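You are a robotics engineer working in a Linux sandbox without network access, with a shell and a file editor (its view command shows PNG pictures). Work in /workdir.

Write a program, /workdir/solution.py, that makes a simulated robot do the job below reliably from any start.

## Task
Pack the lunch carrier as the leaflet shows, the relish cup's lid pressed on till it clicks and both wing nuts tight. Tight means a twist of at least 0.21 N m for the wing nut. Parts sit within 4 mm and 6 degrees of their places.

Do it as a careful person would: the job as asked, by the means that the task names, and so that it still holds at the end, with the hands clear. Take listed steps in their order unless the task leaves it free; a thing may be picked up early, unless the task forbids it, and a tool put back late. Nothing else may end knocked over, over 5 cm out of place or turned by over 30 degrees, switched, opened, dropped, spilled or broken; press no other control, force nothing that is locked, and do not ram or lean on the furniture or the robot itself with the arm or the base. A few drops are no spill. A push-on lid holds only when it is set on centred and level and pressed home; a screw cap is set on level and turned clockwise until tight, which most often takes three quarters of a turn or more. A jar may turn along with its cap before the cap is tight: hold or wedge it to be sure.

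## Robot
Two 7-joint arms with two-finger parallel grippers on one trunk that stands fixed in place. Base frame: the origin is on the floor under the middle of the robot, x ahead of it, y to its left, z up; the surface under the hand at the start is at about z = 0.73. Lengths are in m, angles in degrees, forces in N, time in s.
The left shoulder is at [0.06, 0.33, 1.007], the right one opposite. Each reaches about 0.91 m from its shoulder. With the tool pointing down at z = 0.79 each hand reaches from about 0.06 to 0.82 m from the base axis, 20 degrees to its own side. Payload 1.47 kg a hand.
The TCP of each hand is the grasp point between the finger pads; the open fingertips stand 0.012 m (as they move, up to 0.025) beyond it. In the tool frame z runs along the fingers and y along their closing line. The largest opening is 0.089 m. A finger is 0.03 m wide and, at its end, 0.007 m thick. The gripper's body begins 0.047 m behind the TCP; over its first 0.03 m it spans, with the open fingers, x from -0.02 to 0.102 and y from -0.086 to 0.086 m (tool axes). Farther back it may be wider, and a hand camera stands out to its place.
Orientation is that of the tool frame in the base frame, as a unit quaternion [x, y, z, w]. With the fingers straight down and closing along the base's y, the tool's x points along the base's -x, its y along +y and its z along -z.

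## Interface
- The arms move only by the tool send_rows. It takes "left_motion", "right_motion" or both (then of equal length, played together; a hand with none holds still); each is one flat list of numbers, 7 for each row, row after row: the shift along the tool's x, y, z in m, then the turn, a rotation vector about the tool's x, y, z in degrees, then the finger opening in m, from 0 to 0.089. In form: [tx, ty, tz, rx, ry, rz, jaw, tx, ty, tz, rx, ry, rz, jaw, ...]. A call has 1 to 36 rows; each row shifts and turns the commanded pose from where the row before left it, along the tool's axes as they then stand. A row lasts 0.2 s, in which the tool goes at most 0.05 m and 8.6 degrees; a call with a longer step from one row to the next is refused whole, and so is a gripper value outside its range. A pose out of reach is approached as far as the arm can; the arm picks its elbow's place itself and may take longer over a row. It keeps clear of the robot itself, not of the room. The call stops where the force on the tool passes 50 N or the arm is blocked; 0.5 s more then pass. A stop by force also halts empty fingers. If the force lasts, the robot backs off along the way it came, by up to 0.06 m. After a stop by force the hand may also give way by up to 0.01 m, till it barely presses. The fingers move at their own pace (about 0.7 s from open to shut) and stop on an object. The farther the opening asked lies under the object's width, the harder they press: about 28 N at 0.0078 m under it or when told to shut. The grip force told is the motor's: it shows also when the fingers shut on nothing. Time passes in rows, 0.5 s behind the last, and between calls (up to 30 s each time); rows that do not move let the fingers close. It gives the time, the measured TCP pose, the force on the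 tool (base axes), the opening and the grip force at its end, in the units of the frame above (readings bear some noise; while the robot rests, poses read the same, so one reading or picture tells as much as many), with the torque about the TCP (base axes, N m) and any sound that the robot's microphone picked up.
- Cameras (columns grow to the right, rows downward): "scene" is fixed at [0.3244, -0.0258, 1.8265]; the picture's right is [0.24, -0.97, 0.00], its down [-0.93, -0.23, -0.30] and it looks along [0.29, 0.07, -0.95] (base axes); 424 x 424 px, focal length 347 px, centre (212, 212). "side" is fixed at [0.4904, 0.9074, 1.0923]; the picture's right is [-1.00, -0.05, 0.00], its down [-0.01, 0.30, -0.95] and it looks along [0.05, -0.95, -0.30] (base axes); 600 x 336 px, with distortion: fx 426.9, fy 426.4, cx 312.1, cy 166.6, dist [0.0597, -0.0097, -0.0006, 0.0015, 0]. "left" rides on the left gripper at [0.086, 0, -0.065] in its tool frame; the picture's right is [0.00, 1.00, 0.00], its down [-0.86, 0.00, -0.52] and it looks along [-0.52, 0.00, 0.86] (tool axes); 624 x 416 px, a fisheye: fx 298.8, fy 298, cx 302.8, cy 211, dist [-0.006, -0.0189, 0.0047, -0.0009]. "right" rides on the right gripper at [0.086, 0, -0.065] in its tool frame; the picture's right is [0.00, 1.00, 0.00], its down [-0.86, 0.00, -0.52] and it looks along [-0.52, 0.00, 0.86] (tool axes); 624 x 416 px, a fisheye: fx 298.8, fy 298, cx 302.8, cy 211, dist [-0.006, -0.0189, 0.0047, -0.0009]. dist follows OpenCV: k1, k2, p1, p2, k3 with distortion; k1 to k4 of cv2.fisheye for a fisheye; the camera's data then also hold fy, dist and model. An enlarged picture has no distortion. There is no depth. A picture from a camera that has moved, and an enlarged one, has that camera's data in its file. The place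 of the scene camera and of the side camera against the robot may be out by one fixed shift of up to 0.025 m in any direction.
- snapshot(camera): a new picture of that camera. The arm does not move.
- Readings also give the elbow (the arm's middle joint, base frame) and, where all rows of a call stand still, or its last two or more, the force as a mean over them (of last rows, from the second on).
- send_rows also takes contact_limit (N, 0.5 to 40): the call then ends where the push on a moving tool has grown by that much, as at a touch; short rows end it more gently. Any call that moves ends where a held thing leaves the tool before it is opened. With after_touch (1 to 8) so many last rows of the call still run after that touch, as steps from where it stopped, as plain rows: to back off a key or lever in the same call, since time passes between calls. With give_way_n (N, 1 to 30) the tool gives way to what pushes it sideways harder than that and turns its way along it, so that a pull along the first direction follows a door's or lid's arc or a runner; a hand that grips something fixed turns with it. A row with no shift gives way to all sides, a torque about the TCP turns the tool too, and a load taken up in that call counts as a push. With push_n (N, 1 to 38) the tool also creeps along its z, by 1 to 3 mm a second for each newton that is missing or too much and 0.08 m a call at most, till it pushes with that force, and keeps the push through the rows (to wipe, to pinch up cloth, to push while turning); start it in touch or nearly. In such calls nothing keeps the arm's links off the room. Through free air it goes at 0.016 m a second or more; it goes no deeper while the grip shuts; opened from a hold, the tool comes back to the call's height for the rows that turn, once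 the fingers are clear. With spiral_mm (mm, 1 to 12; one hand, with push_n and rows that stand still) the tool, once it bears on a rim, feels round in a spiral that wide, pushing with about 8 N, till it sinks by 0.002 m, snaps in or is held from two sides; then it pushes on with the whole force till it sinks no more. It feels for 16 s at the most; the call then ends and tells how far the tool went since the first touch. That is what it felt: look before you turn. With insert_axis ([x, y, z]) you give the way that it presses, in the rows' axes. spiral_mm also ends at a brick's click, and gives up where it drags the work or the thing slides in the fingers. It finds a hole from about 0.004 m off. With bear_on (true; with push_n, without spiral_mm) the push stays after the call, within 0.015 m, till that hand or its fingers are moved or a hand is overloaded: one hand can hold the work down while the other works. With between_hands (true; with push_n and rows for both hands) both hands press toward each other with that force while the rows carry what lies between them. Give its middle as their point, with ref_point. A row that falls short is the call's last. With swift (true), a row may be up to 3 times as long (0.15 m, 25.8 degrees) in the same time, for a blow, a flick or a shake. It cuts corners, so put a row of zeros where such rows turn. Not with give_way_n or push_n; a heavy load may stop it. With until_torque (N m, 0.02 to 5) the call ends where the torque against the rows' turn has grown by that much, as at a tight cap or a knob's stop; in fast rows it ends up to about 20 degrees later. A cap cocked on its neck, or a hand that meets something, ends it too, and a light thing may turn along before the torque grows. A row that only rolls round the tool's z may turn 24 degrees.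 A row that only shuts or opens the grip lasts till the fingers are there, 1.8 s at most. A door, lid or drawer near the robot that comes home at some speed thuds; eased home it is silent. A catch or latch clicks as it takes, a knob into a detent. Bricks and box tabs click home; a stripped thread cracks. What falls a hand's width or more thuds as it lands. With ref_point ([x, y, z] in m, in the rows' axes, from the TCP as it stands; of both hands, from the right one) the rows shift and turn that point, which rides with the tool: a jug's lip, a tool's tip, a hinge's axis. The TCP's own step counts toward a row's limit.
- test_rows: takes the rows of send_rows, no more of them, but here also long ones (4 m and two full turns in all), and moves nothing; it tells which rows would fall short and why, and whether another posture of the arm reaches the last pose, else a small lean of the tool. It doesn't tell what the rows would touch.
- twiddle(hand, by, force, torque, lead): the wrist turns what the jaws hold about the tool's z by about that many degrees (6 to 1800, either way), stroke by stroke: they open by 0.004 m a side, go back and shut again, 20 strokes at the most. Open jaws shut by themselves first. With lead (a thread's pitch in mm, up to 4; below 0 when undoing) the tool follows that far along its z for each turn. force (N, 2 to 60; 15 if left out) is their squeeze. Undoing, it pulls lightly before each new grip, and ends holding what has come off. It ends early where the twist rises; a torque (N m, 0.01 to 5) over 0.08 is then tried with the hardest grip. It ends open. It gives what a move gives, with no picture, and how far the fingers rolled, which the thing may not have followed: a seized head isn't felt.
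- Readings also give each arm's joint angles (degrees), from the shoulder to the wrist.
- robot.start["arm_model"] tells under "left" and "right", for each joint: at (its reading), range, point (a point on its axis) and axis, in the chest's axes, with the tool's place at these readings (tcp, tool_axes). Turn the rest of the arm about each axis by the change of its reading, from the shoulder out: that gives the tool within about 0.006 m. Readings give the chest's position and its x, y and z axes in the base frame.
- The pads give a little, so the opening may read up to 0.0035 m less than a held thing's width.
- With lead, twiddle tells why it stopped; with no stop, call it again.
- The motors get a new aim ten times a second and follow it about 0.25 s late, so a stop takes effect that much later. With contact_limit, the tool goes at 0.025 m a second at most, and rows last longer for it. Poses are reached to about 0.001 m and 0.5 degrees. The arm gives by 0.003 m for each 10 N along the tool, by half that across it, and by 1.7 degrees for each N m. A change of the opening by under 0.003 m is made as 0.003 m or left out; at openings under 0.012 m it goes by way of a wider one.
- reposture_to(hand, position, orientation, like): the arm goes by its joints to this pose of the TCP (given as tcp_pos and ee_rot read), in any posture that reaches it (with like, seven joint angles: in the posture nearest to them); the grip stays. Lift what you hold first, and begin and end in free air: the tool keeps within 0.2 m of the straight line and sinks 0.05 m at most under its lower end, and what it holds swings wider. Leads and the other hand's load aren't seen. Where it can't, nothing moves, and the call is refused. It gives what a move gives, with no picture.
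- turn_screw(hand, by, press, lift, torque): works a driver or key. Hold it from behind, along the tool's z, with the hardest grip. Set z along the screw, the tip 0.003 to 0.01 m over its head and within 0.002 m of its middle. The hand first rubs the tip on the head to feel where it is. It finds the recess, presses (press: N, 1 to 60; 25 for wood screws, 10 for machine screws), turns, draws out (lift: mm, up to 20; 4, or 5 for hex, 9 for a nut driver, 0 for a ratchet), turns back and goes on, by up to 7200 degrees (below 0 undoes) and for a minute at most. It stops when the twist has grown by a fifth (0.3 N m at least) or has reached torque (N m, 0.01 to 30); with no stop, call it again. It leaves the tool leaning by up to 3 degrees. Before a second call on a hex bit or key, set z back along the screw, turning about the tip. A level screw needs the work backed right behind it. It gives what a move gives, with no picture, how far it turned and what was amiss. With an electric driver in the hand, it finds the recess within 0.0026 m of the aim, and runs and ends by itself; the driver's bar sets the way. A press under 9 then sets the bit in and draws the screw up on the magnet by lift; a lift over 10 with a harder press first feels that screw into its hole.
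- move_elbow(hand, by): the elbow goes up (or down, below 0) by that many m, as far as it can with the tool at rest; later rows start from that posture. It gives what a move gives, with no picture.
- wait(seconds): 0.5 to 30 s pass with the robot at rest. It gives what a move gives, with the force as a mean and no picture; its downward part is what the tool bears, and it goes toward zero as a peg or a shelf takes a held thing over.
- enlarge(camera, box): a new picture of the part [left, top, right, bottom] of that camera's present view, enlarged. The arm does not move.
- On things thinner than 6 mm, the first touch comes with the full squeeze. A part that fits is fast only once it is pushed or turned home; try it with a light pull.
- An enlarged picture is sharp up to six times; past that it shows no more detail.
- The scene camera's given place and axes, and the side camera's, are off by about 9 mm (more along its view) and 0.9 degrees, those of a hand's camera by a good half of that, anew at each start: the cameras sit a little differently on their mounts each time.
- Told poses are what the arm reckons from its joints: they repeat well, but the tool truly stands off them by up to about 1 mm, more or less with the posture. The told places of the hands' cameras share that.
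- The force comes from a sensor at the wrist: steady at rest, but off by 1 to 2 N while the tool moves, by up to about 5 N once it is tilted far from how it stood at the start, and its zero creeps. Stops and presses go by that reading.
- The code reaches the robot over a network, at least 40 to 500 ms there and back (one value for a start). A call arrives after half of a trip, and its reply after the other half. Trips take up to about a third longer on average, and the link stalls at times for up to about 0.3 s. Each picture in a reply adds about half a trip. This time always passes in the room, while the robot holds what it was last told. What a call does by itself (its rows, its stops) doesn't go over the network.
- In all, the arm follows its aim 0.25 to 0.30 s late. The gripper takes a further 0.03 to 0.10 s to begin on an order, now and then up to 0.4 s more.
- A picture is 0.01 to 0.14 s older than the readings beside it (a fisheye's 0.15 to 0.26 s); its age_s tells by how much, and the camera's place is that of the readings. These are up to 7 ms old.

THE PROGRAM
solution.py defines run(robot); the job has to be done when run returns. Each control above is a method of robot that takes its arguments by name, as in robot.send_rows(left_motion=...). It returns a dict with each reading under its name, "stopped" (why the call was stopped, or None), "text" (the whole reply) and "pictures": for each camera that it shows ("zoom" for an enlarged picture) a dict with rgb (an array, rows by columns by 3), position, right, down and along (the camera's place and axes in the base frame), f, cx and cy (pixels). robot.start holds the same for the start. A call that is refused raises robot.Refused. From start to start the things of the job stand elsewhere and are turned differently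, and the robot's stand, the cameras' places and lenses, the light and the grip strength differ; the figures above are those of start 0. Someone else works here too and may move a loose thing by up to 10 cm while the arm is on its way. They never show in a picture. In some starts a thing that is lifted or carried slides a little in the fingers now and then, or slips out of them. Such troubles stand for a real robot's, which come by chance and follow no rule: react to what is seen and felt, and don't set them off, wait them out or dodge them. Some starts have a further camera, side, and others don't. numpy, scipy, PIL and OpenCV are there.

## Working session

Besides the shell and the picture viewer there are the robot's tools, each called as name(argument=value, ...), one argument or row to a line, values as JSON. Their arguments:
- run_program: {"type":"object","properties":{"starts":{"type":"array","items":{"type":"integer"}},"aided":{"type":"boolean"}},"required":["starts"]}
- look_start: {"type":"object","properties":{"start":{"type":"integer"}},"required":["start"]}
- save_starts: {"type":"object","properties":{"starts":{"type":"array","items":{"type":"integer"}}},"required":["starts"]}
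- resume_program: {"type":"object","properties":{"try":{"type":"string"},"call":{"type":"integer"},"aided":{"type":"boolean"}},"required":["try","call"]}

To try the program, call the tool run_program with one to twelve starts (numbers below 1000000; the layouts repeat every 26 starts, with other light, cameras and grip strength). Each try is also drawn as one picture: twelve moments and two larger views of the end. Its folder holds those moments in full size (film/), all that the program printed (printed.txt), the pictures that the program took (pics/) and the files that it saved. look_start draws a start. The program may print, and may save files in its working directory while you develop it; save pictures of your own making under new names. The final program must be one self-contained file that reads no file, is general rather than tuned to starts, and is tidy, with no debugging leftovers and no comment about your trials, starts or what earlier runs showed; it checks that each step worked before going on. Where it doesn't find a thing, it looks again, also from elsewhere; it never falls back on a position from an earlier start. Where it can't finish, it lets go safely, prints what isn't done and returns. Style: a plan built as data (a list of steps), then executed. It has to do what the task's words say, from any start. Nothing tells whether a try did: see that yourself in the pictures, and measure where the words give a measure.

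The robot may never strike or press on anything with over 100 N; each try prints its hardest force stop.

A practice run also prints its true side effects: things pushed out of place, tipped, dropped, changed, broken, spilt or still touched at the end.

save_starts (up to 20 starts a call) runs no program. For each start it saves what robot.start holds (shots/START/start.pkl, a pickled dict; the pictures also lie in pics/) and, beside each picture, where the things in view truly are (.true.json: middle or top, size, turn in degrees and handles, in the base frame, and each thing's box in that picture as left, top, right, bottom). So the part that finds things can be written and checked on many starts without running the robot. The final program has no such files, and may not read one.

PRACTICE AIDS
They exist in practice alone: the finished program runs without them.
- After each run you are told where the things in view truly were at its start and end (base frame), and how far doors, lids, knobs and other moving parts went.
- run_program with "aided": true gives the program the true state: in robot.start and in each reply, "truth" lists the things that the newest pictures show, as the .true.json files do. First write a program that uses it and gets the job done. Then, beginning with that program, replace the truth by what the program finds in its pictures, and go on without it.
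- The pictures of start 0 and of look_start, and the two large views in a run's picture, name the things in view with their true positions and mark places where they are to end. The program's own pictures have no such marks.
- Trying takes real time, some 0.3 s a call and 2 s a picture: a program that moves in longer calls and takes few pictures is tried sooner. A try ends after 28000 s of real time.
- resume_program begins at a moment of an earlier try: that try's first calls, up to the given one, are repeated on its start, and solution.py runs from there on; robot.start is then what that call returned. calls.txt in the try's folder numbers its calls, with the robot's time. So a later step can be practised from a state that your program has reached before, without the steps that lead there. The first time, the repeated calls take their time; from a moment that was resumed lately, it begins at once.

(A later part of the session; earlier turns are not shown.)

```bash
cd /workdir; cat src/35_finding* src/45_grips*
```

```text
# ---------------------------------------------------------------- finding parts

TABLE_Z, BOARD_Z = 0.730, 0.738
CELL = 1.5 * MM
UPRIGHT = np.eye(4)
NO_FIT = 0, None


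def overhead(view, z):
    """The table's width round the camera as a map on the plane at height z: its points and their pixels."""
    xs, ys = np.arange(0.36, 0.96, CELL), view.eye[1] + span(0.45, CELL)
    points = np.dstack([*np.meshgrid(xs, ys), np.full((len(ys), len(xs)), z)])
    return points, view.project(points)


def tint(rgb):
    logs = np.log(np.asarray(rgb, float) + 12)
    return logs - logs.mean(-1, keepdims=True)


def hue(rgb):
    """A colour without its share of white, which glare adds to."""
    return np.subtract(rgb, min(rgb)) / max(np.ptp(rgb), 0.15 * max(rgb), 1)


def right_colour(shape, T, view):
    patch, colour = shape.paint(carry(inv(T), view.eye))
    seen = None if colour is None else view.colour(carry(T, patch))
    if seen is None:
        return colour is None
    if shape in PANS:
        return np.linalg.norm(hue(colour) - hue(seen)) < 0.42
    return np.linalg.norm(tint(colour) - tint(seen)) < 0.6


def turned(shape, rest, step):
    """A way to rest, in each of the directions that look different."""
    period = (shape.period or step) if abs(rest[2, 2]) > 0.9 else 360
    return [turn(Z, yaw) @ rest for yaw in np.arange(0, period, step)]


def best_fit(shape, guesses, view, reaches):
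    """The best of the guesses once each is drawn onto the picture, the earlier one if in doubt: (match, pose)."""
    best = NO_FIT
    while guesses:
        before = best
        for T in guesses:
            T = refine(shape, T, [view], shape.leeway, reaches)
            if (score := match(shape, T, [view])) > best[0] + 0.015:
                best = score, T
        guesses = [] if best is before else [best[1]]
    return best


def spot(shape, view, z, rests=(UPRIGHT,)):
    """Searches a whole picture for a part at about the height z, in one of some like ways to rest: (match, pose)."""
    rest = rests[0]
    plan = shape.plan if rest is UPRIGHT else shape.outline(carry(inv(rest), Z))
    heights = carry(rest, plan[:, :3])[:, 2]
    layers, maps = np.round(heights / 0.012), {}
    for layer in np.unique(layers):
        points, pixels = overhead(view, z + heights[layers == layer].mean())
        maps[layer] = edge_field(sample(view.image, pixels), 1.5) * view.inside(pixels)[..., None]
    half, scores = int(0.1 / CELL), -1
    for T in turned(shape, rest, 5):
        total = 0
        for layer, edges in maps.items():
            outline = placed(T, plan[layers == layer])
            column, row = np.round(outline[:, :2] / CELL).astype(int).T + half
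            stencil = np.zeros((2 * half + 1, 2 * half + 1, 2), np.float32)
            np.add.at(stencil, (row, column), -doubled(outline[:, 3:5]) / len(plan))
            for k in (0, 1):
                total += cv2.filter2D(edges[..., k], -1, stencil[..., k], borderType=cv2.BORDER_CONSTANT)
        scores = np.maximum(scores, total)
    shifts = grid(span(3 * MM, 1.5 * MM), span(3 * MM, 1.5 * MM), [0])
    feet = [(*points[at][:2], z) for at in peaks(scores, 6, 16)]
    guesses = [T for foot in feet for rest in rests for T in
               search(shape, [shifted(T, foot) for T in turned(shape, rest, 4)], shifts, view, 1.5, keep=1)]
    return best_fit(shape, [T for T in guesses if right_colour(shape, T, view)], view, (4, 3, 2, 1.5, 1))


def brass_blobs(view, z):
    """Places at the height z where something small is yellower than its surroundings, the likeliest first."""
    points, pixels = overhead(view, z + 7 * MM)
    yellow = tint(sample(cv2.GaussianBlur(view.rgb, (0, 0), 0.8), pixels)) @ (0.3, 0.7, -1.0)
    levels = np.clip(80 * yellow + 80, 0, 255).astype(np.uint8)
    ground = cv2.morphologyEx(cv2.medianBlur(levels, 5), cv2.MORPH_OPEN,
                              cv2.getStructuringElement(cv2.MORPH_ELLIPSE, (21, 21)))
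    scores = cv2.GaussianBlur((levels.astype(np.float32) - ground) * view.inside(pixels, 8), (0, 0), 4)
    blobs = [points[at] for at in peaks(scores, 30, 16) if scores[at] > 5]
    around = 4 * MM * grid(span(1, 1), span(1, 1), [0])
    return [p - 7 * MM * Z for p in blobs if 0.41 < p[0] < 0.87 and view.clear(p + around).all()]


def nut_near(nut, foot, view):
    """Fits a nut, upright or on its side, that lies in plain sight close to a point: (match, pose)."""
    shifts = grid(span(8, 1), span(8, 1), [0]) * MM
    guesses = [T for rest in [UPRIGHT] + nut.fallen[0] for T in
               search(nut, [shifted(T, foot) for T in turned(nut, rest, 10)], shifts, view, 1.0, keep=2, points=60)]
    score, T = best_fit(nut, guesses, view, (2, 1.5, 1, 0.7, 0.4))
    return (score, T) if score and view.clear(carry(T, nut.skin)).mean() > 0.7 else NO_FIT


def rest_near(shape, guess, view, z, rests):
    """Fits a part that lies about as guessed at the height z, in one of some like ways to rest: (match, pose)."""
    middle = carry(guess, shape.skin.mean(0))
    shifts = grid(span(9, 1.5), span(9, 1.5), (-8, -4, 0)) * MM
    poses = [level((*middle[:2], z), yaw_of(guess) + off) @ rest for off in span(6, 3) for rest in rests]
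    return best_fit(shape, [guess] + search(shape, poses, shifts, view, 1.0, keep=6), view, (4, 3, 2, 1.2, 0.7, 0.4))


def near_fit(shape, guess, view, reach, swing=0):
    """Fits a part that is within reach (mm) of a guess, and turned by as many degrees or by swing: (match, pose)."""
    step = min(reach / 4, shape.grain)
    angles = span(max(reach, swing), reach / 3) if shape.period else [0]
    turns = [pose(guess[:3, 3], rot(Z, a) @ guess[:3, :3]) for a in angles]
    shifts = grid(span(reach, step), span(reach, step), [0]) * MM
    guesses = search(shape, turns, shifts, view, step / 2)
    return best_fit(shape, [guess] + guesses, view, shape.grain * np.array([1.5, 1, 0.6, 0.35, 0.2]))


def hold_fit(shape, guess, view):
    """Fits a part in the fingers, where it may have slid or swung between the pads: (match, pose)."""
    pinch = view.tool @ pose((fingertip(view.opening) - 5 * MM) * Z)
    swung = [pinch @ turn(Y, a) @ turn(X, b) @ inv(pinch) @ guess for a, b in grid(span(18, 3), span(4, 4))]
    slides = grid(span(8, 1), [0], span(8, 1)) * shape.grain * MM @ view.tool[:3, :3].T
    guesses = search(shape, swung, slides, view, shape.grain / 2, points=60)
    return best_fit(shape, [guess] + guesses, view, shape.grain * np.array([2, 1.5, 1, 0.6, 0.35, 0.2]))


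def rod_near(tip, view, reach):
    """Fits a rod's tip that is seen within reach (mm) of a guess, without trying to tell its distance."""
    across = unit(np.cross(Z, view.eye - tip[:3, 3]))
    plane = np.array([across, np.cross(across, unit(view.eye - tip[:3, 3]))])
    guesses = search(ROD, [tip], grid(span(reach, 0.15), span(reach, 0.15)) @ plane * MM, view, 0.15, points=90)
    return best_fit(ROD, guesses, view, (0.3, 0.18, 0.1, 0.06))


def frame_from(guess, sightings):
    """The frame's pose that fits lines of sight (side, eye, a point on it) to its rod tips; and the worst miss."""
    def at(x):
        return level(guess[:3, 3] + x[:3], yaw_of(guess) + np.degrees(x[3]))

    def misses(x):
        return np.concatenate([np.cross(rod_tip(at(x), side)[:3, 3] - eye, unit(point - eye))
                               for side, eye, point in sightings]) / (0.2 * MM)

    x = solve(misses, np.zeros(4), np.array([0.02, 0.02, 0.7 * MM, 0.2]), soft=10)
    return at(x), np.abs(misses(x)).max() * 0.2 * MM


def rod_tip(frame, side):
    return frame @ pose((side * ROD_X * MM, 0, ROD_TOP * MM))


# ---------------------------------------------------------------- ways to hold the parts

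@dataclass(eq=False)
class Grip:
    """The tool's pose in a part's axes, the openings to come with and to hold by, and how unwelcome it is.
    sink is how far the fingers may go on down, to touch what the part lies on."""

    at: np.ndarray
    opening: float
    shut: float
    cost: float
    sink: float


def tool_at(tip, yaw, lean=0, roll=0):
    """Fingers down at tip (mm), closing along y turned by yaw. A lean above 0 tips them so that the camera rises;
    a roll lifts one finger."""
    return level(np.array(tip) * MM, yaw) @ DOWN @ turn(Y, lean) @ turn(X, roll)


def grip(tool, width, spare, squeeze, cost=0.0, depth=0.0, sink=0.0):
    """A grip with the fingertips depth beyond the pose tool, on something of that width (all in mm)."""
    at = tool @ pose((0, 0, depth * MM - fingertip(width * MM)))
    return Grip(at, (width + 2 * spare) * MM, max(0, width - squeeze) * MM, cost, sink * MM)


def wall_grips(at):
    """Grips on a pan's wall, about midway between its lugs."""
    return [grip(tool_at(rot(Z, side + off) @ (54, 0, 29), side + off + flip, lean), 4, 9, 10,
                 abs(off) / 30 + abs(lean) / 20)
            for side, off, flip, lean in grid((90, 270), (0, -15, 15, -30, 30), (-90, 90), (0, -8, 8))]


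def round_grips(height, width, spare, squeeze):
    """Grips across an upright round part, with the fingertips at that height."""
    return lambda at: [grip(tool_at(rot(Z, yaw) @ (aside, 0, height + 0.27 * abs(lean)), yaw, lean),
                            width, spare, squeeze, abs(lean) / 20 + abs(aside) / 8)
                       for yaw, lean, aside in grid(range(0, 360, 20), (0, -8, 8, -16, 16), (0, -10, 10))]


def wood_grips(at):
    """Grips across the wooden bar of an upright handle."""
    return [grip(tool_at((0, 0, 72), yaw, lean, roll), 14.8, 10, 10, (abs(lean) + abs(roll)) / 20, depth=20)
            for yaw, lean, roll in grid((0, 180), (0, -10, 10, -20, 20), (0, -10, 10, -20, 20))]


def from_above(at, tools, *sizes, **options):
    """Grips on a fallen part in those of some tool poses that point steeply down, and that leave the part's top
    free of the gripper and its camera."""
    slants = [angle_between(at[:3, :3] @ T[:3, 2], -Z) for T in tools]
    return [grip(T, *sizes, slant / 30, **options) for T, slant in zip(tools, slants)
            if slant < 30 and T[2, 2] > 0.12 * T[2, 0] + 0.11]


def rim_grips(part, width, heights):
    """Grips across a round part that lies upside down or on its side, with the fingertips at these two heights."""
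    tools = [turn(Z, spin) @ inv(rests[0]) @ tool_at((0, 0, height + 0.27 * abs(lean)), yaw, lean)
             for rests, height in zip(part.fallen, heights)
             for spin, yaw, lean in grid(range(0, 360, 12), (90, 270), span(24, 8))]
    return lambda at: from_above(at, tools, width, 4, 3)


def hoop_grips(at):
    """Grips across the hoop of a handle that lies on its side."""
    tools = [tool_at((0, 0, 56), yaw, lean) for yaw, lean in grid((90, 270), span(120, 7.5))]
    return from_above(at, tools, 66, 9, 10, depth=3, sink=5)


def face_grips(at):
    """Grips on the flat of an upright nut's wings."""
    return [grip(tool_at((0, 0, 10.5), yaw), 3.8, 6, 4) for yaw in (0, 180)]


def fingertip_presses(height):
    """The shut fingers standing on the middle of a part of that height."""
    return lambda at: [grip(tool_at((0, 0, height), yaw), 0, 0, 0) for yaw in range(0, 360, 20)]


def leaning_presses():
    """Tool poses in which the shut fingers lean in from the side and touch the pan lid beside its knob."""
    tips = np.vstack([solid.skin() for solid in finger_solids(0) if solid.high[2] > 0.01])
    poses = [turn(Z, around) @ pose(0.04 * X) @ turn(Z, aside) @ turn(Y, lean) @ grip(tool_at(0 * Z, spin), 0, 0, 0).at
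             for around, aside, lean, spin in grid(range(0, 360, 15), span(50, 25), (55, 68), (0, 90, 180, 270))]
    return [shifted(T, (8 * MM - carry(T, tips)[:, 2].min()) * Z) for T in poses]


def pinches(at, base, width, faces, widest_lean, least_bite, slant):
    """Grips on a nut, however it lies, about as at the tool pose base and at most slant degrees from straight down.
    The pads reach over a point of each of the faces; by least_bite even if the fingers stay on a board's edge
    beside the nut (all in mm)."""
    up, grips = at[2, :3], []
    floor = (NUTS[0].skin @ up).min()
    step = (BOARD_Z - TABLE_Z) / MM if at[2, 3] + floor < (BOARD_Z + TABLE_Z) / 2 else 0
    corners = np.vstack([grid((-15.8, 15.8), np.multiply(SIDES, width / 2 + out), [back])
                         for out, back in ((7, 0), (12, -0.9))]) * MM
    for flip, lean, roll, aside in grid((0, 180), span(widest_lean, 7.5), span(18, 6), (-8, 0, 8)):
        tool = base @ turn(Z, flip) @ turn(Y, lean) @ turn(X, roll) @ pose(aside * MM * X)
        steep = -tool[:3, 2] @ up
        if steep > np.cos(np.radians(slant)):
            room = ((carry(tool, corners) @ up).min() - floor) / MM - 1
            depth = min(7, room / steep)
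            lift = max(0, step - room + depth * steep)
            under_pads = [carry(inv(tool), face * MM) / MM for face in faces]
            bite = depth - max(points[np.abs(points[:, 0]) < 15, 2].min(initial=99) for points in under_pads)
            if bite > 0.5 and bite - lift > least_bite:
                cost = max(0, 4 - bite + lift) + (roll / 18) ** 2 + max(6 - 6 * steep, 34 - 40 * steep)
                tool = shifted(tool, lift * MM * up)
                grips.append(grip(tool, width, 5, width, cost + abs(aside) / 80, depth, sink=5 + lift))
    return grips


ACROSS_WINGS = tool_at((0, 0, 12), 90), 32, [grid([16 * side], (-1.9, 1.9), (10, 14)) for side in SIDES]


def wing_grips(least_bite):
    """Grips across a nut's wing tips that leave its foot free."""
    return lambda at: pinches(at, *ACROSS_WINGS, 112.5, least_bite, 33)


def moving_grips(at):
    """Grips that will do to move a nut: across its wing tips, on its flats, or from its foot to its wing tops.
    As a last resort the fingers close round its hub from any side, and the nut settles between them."""
    foot = np.vstack([arc(0, 6, 12)[:, :3] / MM, grid((-10, 10), (-1.9, 1.9), [0])])
    tops, flats, hub = grid((-12, 12), (-1.9, 1.9), [18.7]), grid((-12, 12), [0], (8, 14)), grid([0], [0], [6])
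    ways = ACROSS_WINGS, (tool_at((0, 0, 12), 0), 14, [flats]), (pose(9.35 * MM * Z, rot(X, 90)), 18.7, [foot, tops])
    sides = [inv(at) @ level(carry(at, 9 * MM * Z), yaw) @ DOWN for yaw in range(0, 180, 20)]
    return ([g for way in ways for g in pinches(at, *way, 180, -np.inf, 50)]
            + [replace(g, cost=g.cost + 12) for T in sides for g in pinches(at, T, 34, [hub], 45, -np.inf, 50)])


CUP_GRIPS, CUP_LID_GRIPS, KNOB_GRIPS = round_grips(8, 46, 4, 3), round_grips(2, 53, 4, 3), round_grips(11, 24.8, 8, 10)
FALLEN_GRIPS = {CUP: rim_grips(CUP, 46, (6, 16)), CUP_LID: rim_grips(CUP_LID, 53, (2.5, 19)), HANDLE: hoop_grips}
```

```bash
cd /workdir; cat src/40_hand* src/60_plan*
```

```text
# ---------------------------------------------------------------- the arms

DOWN = turn(Y, 180)
UPPER_ARM, FOREARM, WRIST_BACK, WRIST_OFFSET = 0.298, 0.351, 0.247, 0.076
LONGEST, ROLL_RANGE = 0.638, 150
EASY_POSTURE = [12, -21, -30, 124, -11, 74, 10]
HAND_SKIN = np.vstack([solid.skin(0.03) for solid in BODY_SOLIDS + CAMERA_SOLIDS])


class Trouble(Exception):
    """Something did not go as it should."""


class OutOfReach(Trouble):
    """The arms cannot get to where they would have to."""


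class Hand:
    """One arm with its gripper and camera. Poses are those of the TCP, as that camera's data reckon them.
    load is the part in the fingers, hold its pose in the tool's axes, attitude a pose in which it can be set down."""

    def __init__(self, robot, side):
        self.robot, self.side, self.state = robot, side, robot.start
        model = robot.start["arm_model"][side]
        self.shoulder = np.add(robot.start["chest position"], model["point"][0])
        self.wrist_sense = np.sign(np.dot(model["axis"][6], model["tool_axes"][2]))
        self.outward = np.sign(self.shoulder[1])
        self.bias, self.mount, self.jaw = np.eye(4), CAMERA_MOUNT, WIDE_OPEN
        self.aim, self.rested = self.told, False
        self.load, self.hold, self.grip, self.attitude = None, None, None, None
        self.heard = []
        self.blank = View(robot.start["pictures"][side], CAMERA_MOUNT, WIDE_OPEN)

    def order(self, control, **arguments):
        self.state = control(**arguments)
        self.heard += re.findall("heard: (.*)", self.state["text"])

    def read(self, name):
        return np.array(self.state[f"{self.side}_{name}"])

    @property
    def told(self):
        return pose(self.read("tcp_pos"), Rotation.from_quat(self.read("ee_rot")).as_matrix())

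    @property
    def pose(self):
        return self.bias @ self.told

    @property
    def grips_something(self):
        return self.read("opening") > 1.2 * MM and self.read("grasp_force") > 2

    @property
    def twisted(self):
        """Whether the shoulder has wound itself up toward the stops of its joints."""
        return np.abs(self.read("joint angles")[[0, 2]]).max() > 110

    @property
    def parked(self):
        return self.posed(np.array([0.42, 0.48 * self.outward, 1.03]), -Z, 0)

    # What the arm can reach, reckoned with its elbow up.

    def arm(self, place, along):
        """For a TCP and a tool axis: the distance from shoulder to wrist, the forearm's direction, the elbow."""
        flange = place - WRIST_BACK * along - self.shoulder
        forearm = unit(flange)
        for _ in range(3):
            wrist = flange - WRIST_OFFSET * unit(forearm - along * (forearm @ along))
            length, across = np.linalg.norm(wrist), np.cross(Z, wrist)
            bend = np.degrees(np.arccos(min(1, (length ** 2 + FOREARM ** 2 - UPPER_ARM ** 2) / (2 * length * FOREARM))))
            forearm = rot(across, bend + 12.7) @ unit(wrist)
        return length, forearm, self.shoulder + wrist - FOREARM * rot(across, -12.7) @ forearm

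    def roll(self, T):
        """The angle of the wrist's last joint at a pose."""
        forearm = self.arm(T[:3, 3], T[:3, 2])[1]
        return np.degrees(np.arctan2(-forearm @ T[:3, 1], forearm @ T[:3, 0]))

    def posed(self, place, along, roll):
        forearm = self.arm(place, along)[1]
        x = rot(along, roll) @ unit(forearm - along * (forearm @ along))
        return pose(place, np.c_[x, np.cross(along, x), along])

    def strain(self, T):
        """0 for an easy pose, growing toward the arm's limits, and infinite beyond them."""
        along = T[:3, 2]
        length, forearm, _ = self.arm(T[:3, 3], along)
        bend, roll = angle_between(forearm, along), abs(self.roll(T))
        swivel = angle_between(np.cross(forearm, along), np.cross(forearm, -Z))
        ahead = (T[:3, 3] - WRIST_BACK * along)[0]
        if not (0.3 < length < LONGEST and 25 < bend < 135 and roll < ROLL_RANGE and swivel < 140 and ahead > 0.26):
            return np.inf
        return (max(0, length - 0.6) / 0.04 + max(0, 50 - bend) / 20 + max(0, swivel - 90) / 30
                + max(0, 0.36 - ahead) / 0.08 + 0.5 * (roll / ROLL_RANGE) ** 4)

    def bones(self, T):
        """Points along the arm, from the elbow to the gripper's body."""
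        elbow, flange = self.arm(T[:3, 3], T[:3, 2])[2], T[:3, 3] - WRIST_BACK * T[:3, 2]
        return np.vstack([np.linspace(elbow, flange, 8), np.linspace(flange, T[:3, 3] - 0.1 * T[:3, 2], 4)])

    def drawn_in(self, T):
        """The pose, drawn toward the shoulder as far as it takes to reach it."""
        for _ in range(100):
            if self.arm(T[:3, 3], T[:3, 2])[0] < LONGEST - 0.004:
                return T
            T = shifted(T, 0.003 * unit(flat(self.shoulder - T[:3, 3])))
        raise OutOfReach(f"the {self.side} arm is too short")

    def raised(self, T, ceiling):
        """A pose over T at which the hand and its load are above the ceiling."""
        points = np.vstack([HAND_SKIN, grid([-0.016, 0.016], [-0.05, 0.05], [0.025])]
                           + ([carry(self.hold, self.load.skin)] if self.load else []))
        return self.drawn_in(shifted(T, max(0, ceiling - carry(T, points)[:, 2].min()) * Z))

    # Moving.

    def send(self, poses, **options):
        """Plays one row for each pose; False if the robot stopped on the way."""
        rows, self.rested = [], False
        for T in poses:
            T = inv(self.bias) @ T
            step, self.aim = untwist(inv(self.aim) @ T), T
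            rows.append([*step[:3], *np.degrees(step[3:]), self.jaw])
        for first in range(0, len(rows), 36):
            motion = {f"{self.side}_motion": np.ravel(rows[first:first + 36]).tolist()}
            self.order(self.robot.send_rows, **motion, **options)
            if self.state["stopped"]:
                self.aim = self.told
                return False
        return True

    def way(self, goals, stride):
        """Poses from the present aim through the goals, easing in and out, with the wrist kept off its stop."""
        poses, A = [], self.bias @ self.aim
        joint = self.wrist_sense * self.read("joint angles")[6]
        roll = joint + wrap(self.roll(A) - joint)
        for B in goals:
            distance, angle = gap(A, B)
            end = self.roll(B) if angle > 20 else roll + wrap(self.roll(B) - roll)
            fewest = 1 + int(max(distance / stride, angle / 6, abs(end - roll) / 6))
            for count in range(fewest, 4 * fewest + 10):
                shares = np.linspace(0, 1, count + 1)[1:]
                shares -= 0.1 * np.sin(2 * np.pi * shares) * (count > 3)
                leg = [self.posed(A[:3, 3] + s * (B[:3, 3] - A[:3, 3]), unit(A[:3, 2] + s * (B[:3, 2] - A[:3, 2])),
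                                  roll + s * (end - roll)) for s in shares]
                if all(np.less(gap(P, Q), (0.048, 8.4)).all() for P, Q in zip([A] + leg, leg)):
                    break
            else:
                raise OutOfReach(f"the {self.side} wrist finds no smooth way")
            poses, A, roll = poses + leg, B, end
        return poses

    def go(self, *goals, stride=0.028):
        if not self.send(self.way(goals, stride)):
            raise Trouble(f"the {self.side} arm was stopped: {self.state['stopped']}")
        if gap(self.told, self.aim)[0] > 0.008:
            self.rest()
            if gap(self.told, self.aim)[0] > 0.005:
                self.aim = self.told

    def feel(self, goal, limit, stride=2 * MM):
        """Goes to a pose unless the hand or its load touches something first; True if it got there."""
        return self.send(self.way([goal], stride), contact_limit=limit)

    def line_up(self, goal, tolerance):
        """Comes down to a pose, making up for the friction in the joints; gives the pose that it had to ask for."""
        asked, marks = goal, carry(self.hold, self.load.marks) if self.load else np.zeros((1, 3))
        for _ in range(5):
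            self.go(shifted(asked, 6 * MM * Z), asked, stride=4 * MM)
            self.rest()
            miss = np.linalg.norm((carry(goal, marks) - carry(self.pose, marks))[:, :2], axis=1).max()
            if miss < tolerance:
                break
            asked = asked @ blend(np.eye(4), inv(self.pose) @ goal, 0.7)
        if miss > 2.5 * MM:
            raise Trouble(f"the {self.side} arm does not get to where it is aimed")
        return asked

    def bear_on(self, surface, force, until=lambda: False):
        """Comes down on what is at about that pose and presses it with a force, pushing it to neither side."""
        self.rest()
        zero = self.read("force")
        if self.feel(shifted(surface, -0.006 * Z), 3, stride=1 * MM):
            raise Trouble(f"the {self.side} hand finds nothing to press on")
        for _ in range(30):
            felt = self.read("force") - zero
            if felt[2] > force or until():
                return
            if self.pose[2, 3] < surface[2, 3] - 0.008:
                break
            self.send([shifted(self.bias @ self.aim, np.r_[0.5 * felt[:2], -2] * MM)])
        raise Trouble(f"what the {self.side} hand presses on gives way")

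    def roll_by(self, degrees, step, shift=0 * X, **options):
        """Turns the fingers about their own axis, clockwise if they point down, and shifts them meanwhile."""
        start = self.bias @ self.aim
        shares = np.linspace(0, 1, 1 + int(np.ceil(abs(degrees) / step)))[1:]
        return self.send([shifted(start, s * shift) @ turn(Z, s * degrees) for s in shares], **options)

    def set_jaw(self, opening):
        self.jaw = float(np.clip(opening, 0, WIDE_OPEN))
        self.send([self.bias @ self.aim])

    def close(self, grip):
        self.grip = grip
        self.set_jaw(grip.shut)
        if self.read("grasp_force") < 10:
            self.set_jaw(grip.shut - 3.2 * MM)

    def untwist_arm(self):
        """Brings the joints back to an easy posture, in the free air beside the work."""
        for rise in (0.05, 0.12):
            if self.twisted:
                self.go(shifted(self.parked, rise * Z))
                with contextlib.suppress(self.robot.Refused):
                    self.order(self.robot.reposture_to, hand=self.side, position=self.read("tcp_pos").tolist(),
                               orientation=self.read("ee_rot").tolist(), like=EASY_POSTURE)
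                self.aim = self.told

    def lift_elbow(self):
        low = self.arm(self.pose[:3, 3], self.pose[:3, 2])[2][2] - self.read("elbow")[2]
        if low > 0.025:
            self.order(self.robot.move_elbow, hand=self.side, by=float(low))
            self.rested = False

    def rest(self):
        for _ in range(6):
            if self.rested:
                break
            before = self.told
            self.order(self.robot.wait, seconds=0.5)
            self.rested = np.less(gap(before, self.told), (0.3 * MM, 0.15)).all()

    # Looking.

    def view(self, picture):
        view = View(picture, self.mount, float(self.read("opening")))
        self.bias = view.tool @ inv(self.told)
        view.screens = [(self.load, view.tool @ self.hold)] if self.load else []
        return view

    def wide(self):
        self.rest()
        return self.view(self.robot.snapshot(camera=self.side)["pictures"][self.side])

    def zoom(self, box):
        self.rest()
        return self.view(self.robot.enlarge(camera=self.side, box=[int(v) for v in box])["pictures"]["zoom"])

    def lens(self, T):
        """What the camera would take in with the tool at T."""
        lens = self.blank
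        lens.tool, lens.camera, lens.opening = T, T @ self.mount, float(self.read("opening"))
        lens.screens = [(self.load, T @ self.hold)] if self.load else []
        return lens

    def sees(self, T, points, screens):
        lens = self.lens(T)
        lens.screens += screens
        return lens.clear(points) & lens.inside(lens.project(points), 40)

    def look(self, points, margin=0.006):
        """An enlarged picture of the points and what is round them."""
        self.rest()
        lens = self.lens(self.pose)
        seen = carry(inv(lens.camera), points)
        slopes = np.clip(seen[:, :2] / np.maximum(seen[:, 2:], 0.01), (-1.4, -0.85), (1.4, 0.85))
        half = max(0.17, np.ptp(slopes, axis=0).max() / 2 + margin / max(0.05, seen[:, 2].mean()))
        square = (slopes.min(0) + slopes.max(0)) / 2 + half * grid(SIDES, SIDES)
        corners = np.sort(lens.project(carry(lens.camera, np.c_[square, np.ones(4)])), axis=0)
        return self.zoom([*np.clip(corners[1], 0, lens.size - 40), *np.clip(corners[2], 40, lens.size)])


# ---------------------------------------------------------------- the plan

@dataclass(eq=False)
class Step:
    """action(job, part, *details) has worked once the part is in the job's list that outcome names."""

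    text: str
    action: object
    part: Shape
    outcome: str = "packed"
    details: tuple = ()

    def done(self, job):
        return self.part in getattr(job, self.outcome)


PLAN = [
    Step("look over the table and find the frame", Job.take_stock, FRAME, "found"),
    Step("thread the blue pan on the rods", Job.thread_on, BLUE, details=(wall_grips, 7)),
    Step("thread the yellow pan on the rods", Job.thread_on, YELLOW, details=(wall_grips, 45)),
    Step("thread the green pan on the rods", Job.thread_on, GREEN, details=(wall_grips, 83)),
    Step("thread the red pan on the rods", Job.thread_on, RED, details=(wall_grips, 121)),
    Step("set the relish cup in the red pan", Job.set_on, CUP, details=(CUP_GRIPS, RED, 8)),
    Step("set the lid on the relish cup", Job.set_on, CUP_LID, details=(CUP_LID_GRIPS, CUP, 16)),
    Step("press the relish cup's lid home", Job.press_home, CUP_LID, "fastened"),
    Step("centre the relish cup in the red pan", Job.centre, CUP, "centred", (CUP_LID, CUP_LID_GRIPS, RED)),
    Step("set the pan lid on the red pan", Job.set_on, PAN_LID, details=(KNOB_GRIPS, RED, 36.5)),
    Step("thread the handle on the rods", Job.thread_on, HANDLE, details=(wood_grips, 155)),
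    Step("set the first wing nut on a rod", Job.start_nut, NUTS[0]),
    Step("spin the first wing nut down", Job.run_down, NUTS[0], "snug"),
    Step("set the second wing nut on the other rod", Job.start_nut, NUTS[1]),
    Step("spin the second wing nut down", Job.run_down, NUTS[1], "snug"),
    Step("tighten the first wing nut", Job.tighten, NUTS[0], "fastened"),
    Step("tighten the second wing nut", Job.tighten, NUTS[1], "fastened"),
]

ATTEMPTS = 8


def run(robot):
    """Carries out the first step that is not done, again and again. After a trouble that is the look round,
    unless the part is still in the hand and gets one more try from there."""
    job, failures = Job(robot), []
    for _ in range(ATTEMPTS * len(PLAN)):
        step = next((step for step in PLAN if not step.done(job)), None)
        if step is None or failures.count(step) == ATTEMPTS:
            break
        try:
            step.action(job, step.part, *step.details)
        except (Trouble, robot.Refused) as trouble:
            print(f"Could not {step.text}: {trouble}.")
            failures.append(step)
            if failures.count(step) % 2 == 0 or not job.holder(step.part):
                job.found.clear()
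    for _ in range(ATTEMPTS):
        try:
            job.retire()
            break
        except (Trouble, robot.Refused) as trouble:
            print(f"Could not take the hands away: {trouble}.")
    undone = [step.text for step in PLAN[1:] if not step.done(job)]
    print(f"Not done: {'; '.join(undone)}." if undone else "The carrier is packed and both wing nuts are tight.")
```

```bash
cd /workdir; sed -n 1,400p src/50_job*
```

```text
# ---------------------------------------------------------------- the job

LOOSE_PARTS = [FRAME, *PANS, HANDLE, PAN_LID, CUP, CUP_LID]
LID_TOP = 165  # mm from the foot of the frame to the top of the pan lid
NUT_ENTRY = 4.6  # mm that a nut slips over the rod's tip before its thread takes
SEATED = 2.3 * MM
AROUND = list(0.8 * MM * np.array([0 * X, X, -X, Y, -Y, 0 * X]))
WING_OPENING, LAST_ROLL, FINAL_TURN = 0.016, 140, 70
TIGHT = 0.38  # N m, with a margin for the wrist sensor and the friction of the thread
SURVEY_SPOTS = [(0.62, 0.29), (0.62, 0.08), (0.62, 0.48), (0.52, 0.18), (0.52, 0.40), (0.68, 0.20)]


def hands_apart(A, B):
    """The least distance between two grippers."""
    points = carry(inv(A) @ B, HAND_SKIN)
    return min(solid.distance(points).min() for solid in BODY_SOLIDS + CAMERA_SOLIDS)


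def crowding(hand, T, other, U):
    """0 if two arms keep well apart at these poses, and infinite if they would meet."""
    apart = np.linalg.norm(hand.bones(T)[:, None] - other.bones(U), axis=2).min()
    return max(0, 0.22 - apart) / 0.03 if apart > 0.14 else np.inf


def backed_off(T):
    return shifted(T, 0.006 * Z - 0.08 * T[:3, 2])


def foot_of(part, T):
    """The point under the middle of a part, at the height that it rests on."""
    points = carry(T, part.skin)
    return np.r_[(points.min(0) + points.max(0))[:2] / 2, points[:, 2].min()]


def sits(part, T, seat):
    """Whether a part at the pose T is on its seat. A nut that is anywhere near is on the rod, and that has moved."""
    off, (aside, rise) = inv(seat) @ T, (9 * MM, 3 * MM) if part in NUTS else (3 * MM, 4 * MM)
    turned = len(part.marks) > 1 and abs(wrap(yaw_of(off), 180)) > 4
    return bool(np.linalg.norm(off[:2, 3]) < aside and abs(off[2, 3]) < rise and tilt_of(off) < 4 and not turned)


class Job:
    """places holds the pose of each part that is known, homes the point on which each last lay on the table.
    packed lists the parts that ride on the frame; aimed is the part on its way there, with its seat on the frame.
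    tried lists the tool poses that were used on each part, so that another try goes another way."""

    def __init__(self, robot):
        self.robot = robot
        self.hands = [Hand(robot, "left"), Hand(robot, "right")]
        self.places, self.homes, self.aimed = {}, {}, None
        self.found, self.packed, self.centred, self.snug, self.fastened = [], [], [], [], []
        self.out, self.tried = [], []

    # Moving about.

    @property
    def ceiling(self):
        return TABLE_Z + (0.255 if HANDLE in self.packed else 0.222)

    def move(self, hand, goal):
        if hand not in self.out:
            self.out.append(hand)
        hand.go(hand.raised(hand.pose, self.ceiling), hand.raised(goal, self.ceiling))
        if hand.twisted and not hand.load:
            hand.untwist_arm()
            hand.go(hand.raised(goal, self.ceiling))
        hand.lift_elbow()
        hand.go(goal)

    def travel(self, hand, goal):
        """Moves one hand, with the other out of the way."""
        for other in [h for h in self.out if h is not hand]:
            self.park(other)
        self.move(hand, goal)

    def park(self, hand):
        self.move(hand, hand.parked)
        self.out.remove(hand)

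    def obstacles(self, without=()):
        return np.vstack([np.zeros((0, 3))] + [carry(T, part.skin) for part, T in self.places.items()
                                               if part not in without])

    def cramp(self, T, opening, obstacles, back=Z, margin=2 * MM):
        """How tight a fit it is for the hand to come to T from the direction back."""
        near = obstacles[np.linalg.norm(obstacles[:, :2] - T[:2, 3], axis=1) < 0.2]
        points = carry(inv(T), np.vstack([near - h * back for h in (0, 0.015, 0.04, 0.08)] + [[(9, 9, 9)]]))
        points = points[points[:, 2] < max(0.05, points[:, 2].min() + MM)]
        skin = carry(T, HAND_SKIN)
        room = min([s.distance(points).min() for s in finger_solids(opening) + BODY_SOLIDS + CAMERA_SOLIDS]
                   + [skin[:, 2].min() - BOARD_Z - 0.005])
        overreach = max(0, skin[:, 0].max() - max(0.8, T[0, 3] + 0.04)) / 0.015
        return np.inf if room < margin else max(0, 1 - room / 0.02) ** 2 * 4 + overreach

    def easiest(self, hand, poses, opening, obstacles, rise, least=np.inf):
        """Of some tool poses, each to be reached from that much higher, the easiest: (effort, its index)."""
        strains, best = [max(hand.strain(T), hand.strain(shifted(T, rise * Z))) for T in poses], None
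        for k in np.argsort(strains):
            if strains[k] < least and (effort := strains[k] + self.cramp(poses[k], opening, obstacles)) < least:
                least, best = effort, k
        return (np.inf, None) if best is None else (least, best)

    def choose(self, part, grips, goals, rise):
        """The hand and the grip that take the part to one of the goals with least effort, and that goal's index."""
        at, obstacles = self.locate(part), self.obstacles(without=[part])
        options, least, choice = grips(at), np.inf, None
        for g in options:
            g.cost += sum(p is part and gap(T, at @ g.at)[1] < 12 for p, T in self.tried)
        options = [(g.cost + hand.strain(at @ g.at), hand, g) for g in options for hand in self.hands]
        for cost, hand, g in sorted(options, key=lambda option: option[0]):
            if cost < least:
                cost = g.cost + self.easiest(hand, [at @ g.at], g.opening, obstacles, 0.03, least - g.cost)[0]
            if cost < least:
                more, k = self.easiest(hand, [goal @ g.at for goal in goals], g.opening, obstacles, rise, least - cost)
                if k is not None:
                    least, choice = cost + more, (hand, g, k)
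        if choice is None:
            raise OutOfReach(f"there is no free way to take the {part.name}")
        return choice

    # Looking.

    def calibrate(self, hand):
        for y in (0.32, 0.2, 0.42, 0.26):
            hand.jaw = 0.05
            self.travel(hand, hand.posed(np.array([0.52, y * hand.outward, 1.0]), -Z, 0))
            mount, quality = find_mount([hand.zoom([180, 190, 430, 416])])
            if quality > 0.8:
                hand.mount = mount
                return
        raise Trouble(f"the {hand.side} camera does not show its fingers clearly")

    def overlook(self, hand, place):
        """A wide picture, nearly straight down, with the TCP at that place."""
        hand.jaw = WIDE_OPEN
        self.travel(hand, pose(place, rot(Y, -20) @ rot(X, 180)))
        return hand.wide()

    def seek(self, hand, view, part, z):
        """Searches a wide picture for a part at about the height z, and looks closer at what is small or may have
        fallen over: (match, pose)."""
        view.screens = [(other, T) for other, T in self.places.items() if other in self.packed + NUTS]
        if part in NUTS:
            fits = (nut_near(part, blob, self.look(hand, [blob], 0.03)) for blob in brass_blobs(view, z)[:5])
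            return next((fit for fit in fits if fit[0] > 0.55), NO_FIT)
        if not (part.fallen and part in self.homes):
            return spot(part, view, z)
        most, best = 0, NO_FIT
        for rests in [[UPRIGHT]] + part.fallen:
            score, T = spot(part, view, z, rests)
            if score > 0.4:
                close = self.look(hand, carry(T, part.skin), 0.02)
                score, T = rest_near(part, T, close, z, rests)
                if score > 0.55 and right_colour(part, T, close):
                    evidence = (score - 0.45) * len(seen_outline(part, T, close))
                    most, best = (evidence, (score, T)) if evidence > most else (most, best)
        return best

    def survey(self, hand, where, parts):
        """Looks over the table from one place for those of the parts that are not known."""
        view = self.overlook(hand, (where[0], 0.03 + where[1] * hand.outward, 1.0))
        for part in [p for p in parts if p not in self.places]:
            score, T = self.seek(hand, view, part, TABLE_Z if part is FRAME else BOARD_Z)
            if (score > (0.45 if part is FRAME else 0.55) and abs(T[1, 3] - view.eye[1]) < 0.36
                    and all(np.linalg.norm((T - other)[:2, 3]) > 0.02 for other in self.places.values())):
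                self.places[part] = T

    def locate(self, part):
        for where in SURVEY_SPOTS:
            for hand in sorted(self.hands, key=lambda h: h not in self.out):
                if part not in self.places:
                    self.survey(hand, where, NUTS if part in NUTS else LOOSE_PARTS)
        if part not in self.places:
            raise Trouble(f"the {part.name} is nowhere to be seen")
        return self.places[part]

    @property
    def screens(self):
        return [(part, self.places[part]) for part in self.packed]

    def look(self, hand, points, margin=0.006):
        view = hand.look(points, margin)
        view.screens += self.screens
        return view

    def measure(self, hand, part, guess, reach, swing=0):
        """Fits a part from close by, within reach (mm) of a guess: (match, pose)."""
        view = self.look(hand, carry(guess, part.skin), reach * MM)
        fit = near_fit(part, guess, view, reach, swing)
        return near_fit(part, guess, view, reach, 90) if fit[0] < 0.55 and part in NUTS else fit

    def sight(self, hand, part, reach):
        score, T = self.measure(hand, part, self.places[part], reach)
        if score < 0.55:
            raise Trouble(f"the {part.name} is no longer where it was")
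        self.places[part] = T
        return T

    def check_hold(self, hand):
        view = self.look(hand, carry(hand.pose @ hand.hold, hand.load.skin), 0.01)
        score, T = hold_fit(hand.load, view.tool @ hand.hold, view)
        if score < 0.55 or not hand.grips_something:
            raise Trouble(f"the {hand.load.name} is not in the fingers as it was")
        hand.hold = inv(view.tool) @ T

    def vantage(self, hand, point, like):
        """A pose above everything, turned much as like is, from which the camera looks steeply down on a point."""
        options, around = [], point + 0.01 * grid(SIDES, SIDES, (-1, 0))
        yaws = 0, -30, 30, -60, 60, -100, 100, -140, 140, 180
        for yaw, ahead, aside in grid(yaws, (0.062, 0.1), (0, -0.045, 0.045)):
            T = pose(like[:3, 3], rot(Z, yaw) @ like[:3, :3])
            T = hand.raised(shifted(T, flat(point - carry(T, (ahead, aside, 0)))), self.ceiling)
            if hand.sees(T, around, self.screens).all():
                slant = np.linalg.norm(unit(hand.lens(T).eye - point)[:2])
                options.append((hand.strain(T) / 3 + 2 * slant + abs(yaw) / 90, len(options), T))
        if not options or not np.isfinite(min(options)[0]):
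            raise Trouble(f"the {hand.side} hand finds no place to look from")
        return min(options)[2]

    def sight_rod(self, hand, side, reach):
        tip = rod_tip(self.places[FRAME], side)
        view = self.look(hand, carry(tip, [(0, 0, 0), (0, 0, -0.02)]), (reach + 6) * MM)
        score, T = rod_near(tip, view, reach)
        if score < 0.38:
            raise Trouble("a rod is not where it was")
        return side, view.eye, T[:3, 3]

    def side_of(self, nut):
        return np.sign(carry(inv(self.places[FRAME]), self.places[nut][:3, 3])[0])

    def move_carrier(self, frame):
        by = frame @ inv(self.places[FRAME])
        for part in [FRAME] + self.packed:
            self.places[part] = by @ self.places[part]
            if part in NUTS:
                self.places[part][:2, 3] = rod_tip(frame, self.side_of(part))[:2, 3]

    def follow(self, top, seen):
        """Moves the carrier as a whole so that a part at its top is where it was seen."""
        was = self.places[top]
        yaw = wrap(yaw_of(seen) - yaw_of(was), 180) if top.period else 0
        self.move_carrier(level(flat(seen[:3, 3]), yaw) @ pose(-flat(was[:3, 3])) @ self.places[FRAME])

    def find_carrier(self):
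        """Finds the carrier by its widest part in view, and measures it by the part that was last threaded on."""
        hand = self.out[0]
        for ahead, aside in ((0, 0), (0, 0.08), (0, -0.08), (0.07, 0), (-0.07, 0)):
            x, y = self.places[FRAME][:2, 3]
            view = self.overlook(hand, (x - 0.05 + ahead, y + aside, 1.04))
            if self.check_landing(hand, view):
                return
            top = [part for part in [FRAME] + self.packed if part in [FRAME, *PANS, HANDLE]][-1]
            mark = PAN_LID if PAN_LID in self.packed else top
            for score, seen in (near_fit(mark, self.places[mark], view, 8), spot(mark, view, self.places[mark][2, 3])):
                if score > 0.35:
                    before = dict(self.places)
                    self.follow(mark, seen)
                    score, seen = self.measure(hand, top, self.places[top], 4, swing=0 if mark is top else 90)
                    if score > 0.5:
                        return self.follow(top, seen)
                    self.places = before
        raise Trouble("the carrier is nowhere to be seen")

    def check_landing(self, hand, view):
        """Looks on the carrier for a part that got lost on its way there."""
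        if not self.aimed or self.aimed[0] in self.places:
            return False
        part, seat = self.aimed[0], self.places[FRAME] @ self.aimed[1]
        top = min(seat[2, 3] + 8 * MM, self.places[FRAME][2, 3] + LID_TOP * MM)
        score, T = self.seek(hand, view, part, top) if part.fallen else NO_FIT
        if T is None:
            score, T = self.measure(hand, part, seat, 5 if part in NUTS else 24)
        if score > 0.55:
            self.places[part] = T
            if sits(part, T, seat):
                self.pack(part)
        return score > 0.55

    def fit_frame(self, sightings):
        frame, miss = frame_from(self.places[FRAME], sightings)
        if miss > 0.8 * MM:
            raise Trouble("the rods do not stand where they should")
        self.move_carrier(frame)

    def find_rods(self, hand, over, known=False):
        """Measures the frame by its rod tips, with the hand turned much as at the pose over, and gives the side of
        the rod nearer to the camera. If the frame is known, it is enough that this rod is still in its place."""
        tips = {side: rod_tip(self.places[FRAME], side)[:3, 3] for side in SIDES}
        sides, sightings = sorted(SIDES, key=lambda side: -carry(inv(over), tips[side])[0]), []
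        for side in sides:
            self.travel(hand, self.vantage(hand, tips[side], over))
            sightings.append(self.sight_rod(hand, side, 7))
            if known and np.linalg.norm(sightings[0][2] - tips[sides[0]]) < 1 * MM:
                return side
        self.fit_frame(sightings)
        return sides[0]

    # Handling.

    def holder(self, part):
        """The hand that carries a part on its way to the carrier, if any."""
        carrying = [hand for hand in self.hands if hand.load is part and hand.grips_something]
        return carrying[0] if carrying and self.aimed and self.aimed[0] is part else None

    def grasp(self, part, grips, goals, rise):
        """Closes a hand on a part so that it can go to one of the goals; gives the hand."""
        for height, reach in ((0.09, 12), (0.03, 4)):
            hand, g, _ = self.choose(part, grips, goals, rise)
            hand.jaw, over = g.opening, hand.drawn_in(shifted(self.places[part] @ g.at, height * Z))
            if np.less(gap(hand.pose, over), (0.1, 35)).all() and over[2, 3] < hand.pose[2, 3] < self.ceiling:
                hand.go(over)
            else:
                self.travel(hand, over)
            tool = self.sight(hand, part, reach) @ g.at
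        self.tried.append((part, tool))
        hand.go(shifted(tool, 0.03 * Z))
        touched = not hand.feel(shifted(tool, 2 * MM * bool(g.sink) * Z), 5, stride=4 * MM)
        if touched and gap(hand.pose, tool)[0] > 3.5 * MM:
            raise Trouble(f"the fingers met something on their way round the {part.name}")
        if g.sink:
            hand.feel(shifted(tool, -g.sink * Z), 3, stride=0.7 * MM)
        elif touched:
            hand.go(shifted(hand.pose, 1.5 * MM * Z))
        hand.close(g)
        return hand

    def pick(self, part, grips, goals, rise):
        hand = self.grasp(part, grips, goals, rise)
        at = self.places.pop(part)
        if part not in self.homes or foot_of(part, at)[2] < BOARD_Z + 0.004:
            self.homes[part] = foot_of(part, at)
        hand.load, hand.hold, hand.attitude = part, inv(hand.pose) @ at, at
        for each in self.hands:
            each.heard.clear()
        start = hand.pose
        if not hand.feel(shifted(start, 0.025 * Z), 8, stride=5 * MM) and hand.grips_something:
            hand.go(start, stride=2 * MM)
            self.let_go(hand)
            raise Trouble(f"the {part.name} does not come free")
        if not hand.grips_something:
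            raise Trouble(f"the {hand.side} hand gets no hold of the {part.name}")
        return hand

    def meeting(self, giver, taker, grips, goals, rise):
        """The pose in which a hand should hold its load out, and the other's grip that takes it on to a goal."""
        place, toward = np.array([0.55, 0.1 * giver.outward, 1.08]), -giver.outward * Y
        poses = [giver.posed(place, rot(Z, yaw) @ unit(toward - dip * Z), roll)
                 for yaw, dip, roll in grid(span(30, 30), (0, 0.4, 1), span(135, 22.5))]
        poses = [(strain, P) for P in poses if np.isfinite(strain := giver.strain(P))]
        fingers = [solid.skin() for gape in (giver.jaw, giver.grip.opening) for solid in finger_solids(gape)]
        skin, least, choice = np.vstack([HAND_SKIN] + fingers) + place, np.inf, None
        for g in sorted(grips(UPRIGHT), key=lambda g: g.cost):
            cost, T = g.cost, shifted(giver.hold @ g.at, place)
            if cost < least:
                cost += self.cramp(T, g.opening, skin, -T[:3, 2], 3 * MM)
            if cost < least:
                cost += self.easiest(taker, [goal @ g.at for goal in goals], g.opening, self.obstacles(), rise)[0]
            for strain, P in poses if cost < least else []:
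                T = P @ giver.hold @ g.at
                effort = cost + strain + max(taker.strain(T), taker.strain(backed_off(T)))
                if effort < least and (effort := effort + crowding(giver, P, taker, T)) < least:
                    least, choice = effort, (P, g)
        if choice is None:
            raise Trouble(f"the hands find no way to turn the {giver.load.name} upright")
        return choice

    def hand_over(self, part, grips, goals, rise):
        """Takes up a fallen part with one hand and passes it to the other, which it gives, the right way up."""
        self.aimed = None
        giver = self.pick(part, FALLEN_GRIPS[part], [self.places[part]], 0.04)
        taker = next(hand for hand in self.hands if hand is not giver)
        self.check_hold(giver)
        held_out, g = self.meeting(giver, taker, grips, goals, rise)
        self.travel(giver, held_out)
        self.check_hold(giver)
        at, taker.jaw = giver.pose @ giver.hold, g.opening
        self.move(taker, backed_off(at @ g.at))
        taker.go(at @ g.at @ pose(-0.04 * Z))
        score, at = best_fit(part, [at], taker.look(carry(at, part.skin), 0.01), (4, 3, 2, 1.2, 0.7, 0.4))
        if score < 0.55:
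            raise Trouble(f"the {taker.side} hand does not see the {part.name} in the other")
        if not taker.feel(at @ g.at, 5):
            raise Trouble(f"the fingers met something on their way round the {part.name}")
        taker.close(g)
        if not taker.grips_something:
            raise Trouble(f"the {taker.side} hand gets no hold of the {part.name}")
        taker.load, taker.hold, taker.attitude, giver.load = part, inv(taker.pose) @ at, UPRIGHT, None
        giver.set_jaw(giver.grip.opening)
        giver.go(giver.pose @ pose(-0.08 * Z), stride=0.012)
        self.park(giver)
        return taker

    def lift_clear(self, hand):
        hand.rest()
        hand.aim = hand.told
        hand.feel(hand.raised(hand.pose, self.ceiling), 12, stride=5 * MM)

    def has_fallen(self, part):
```

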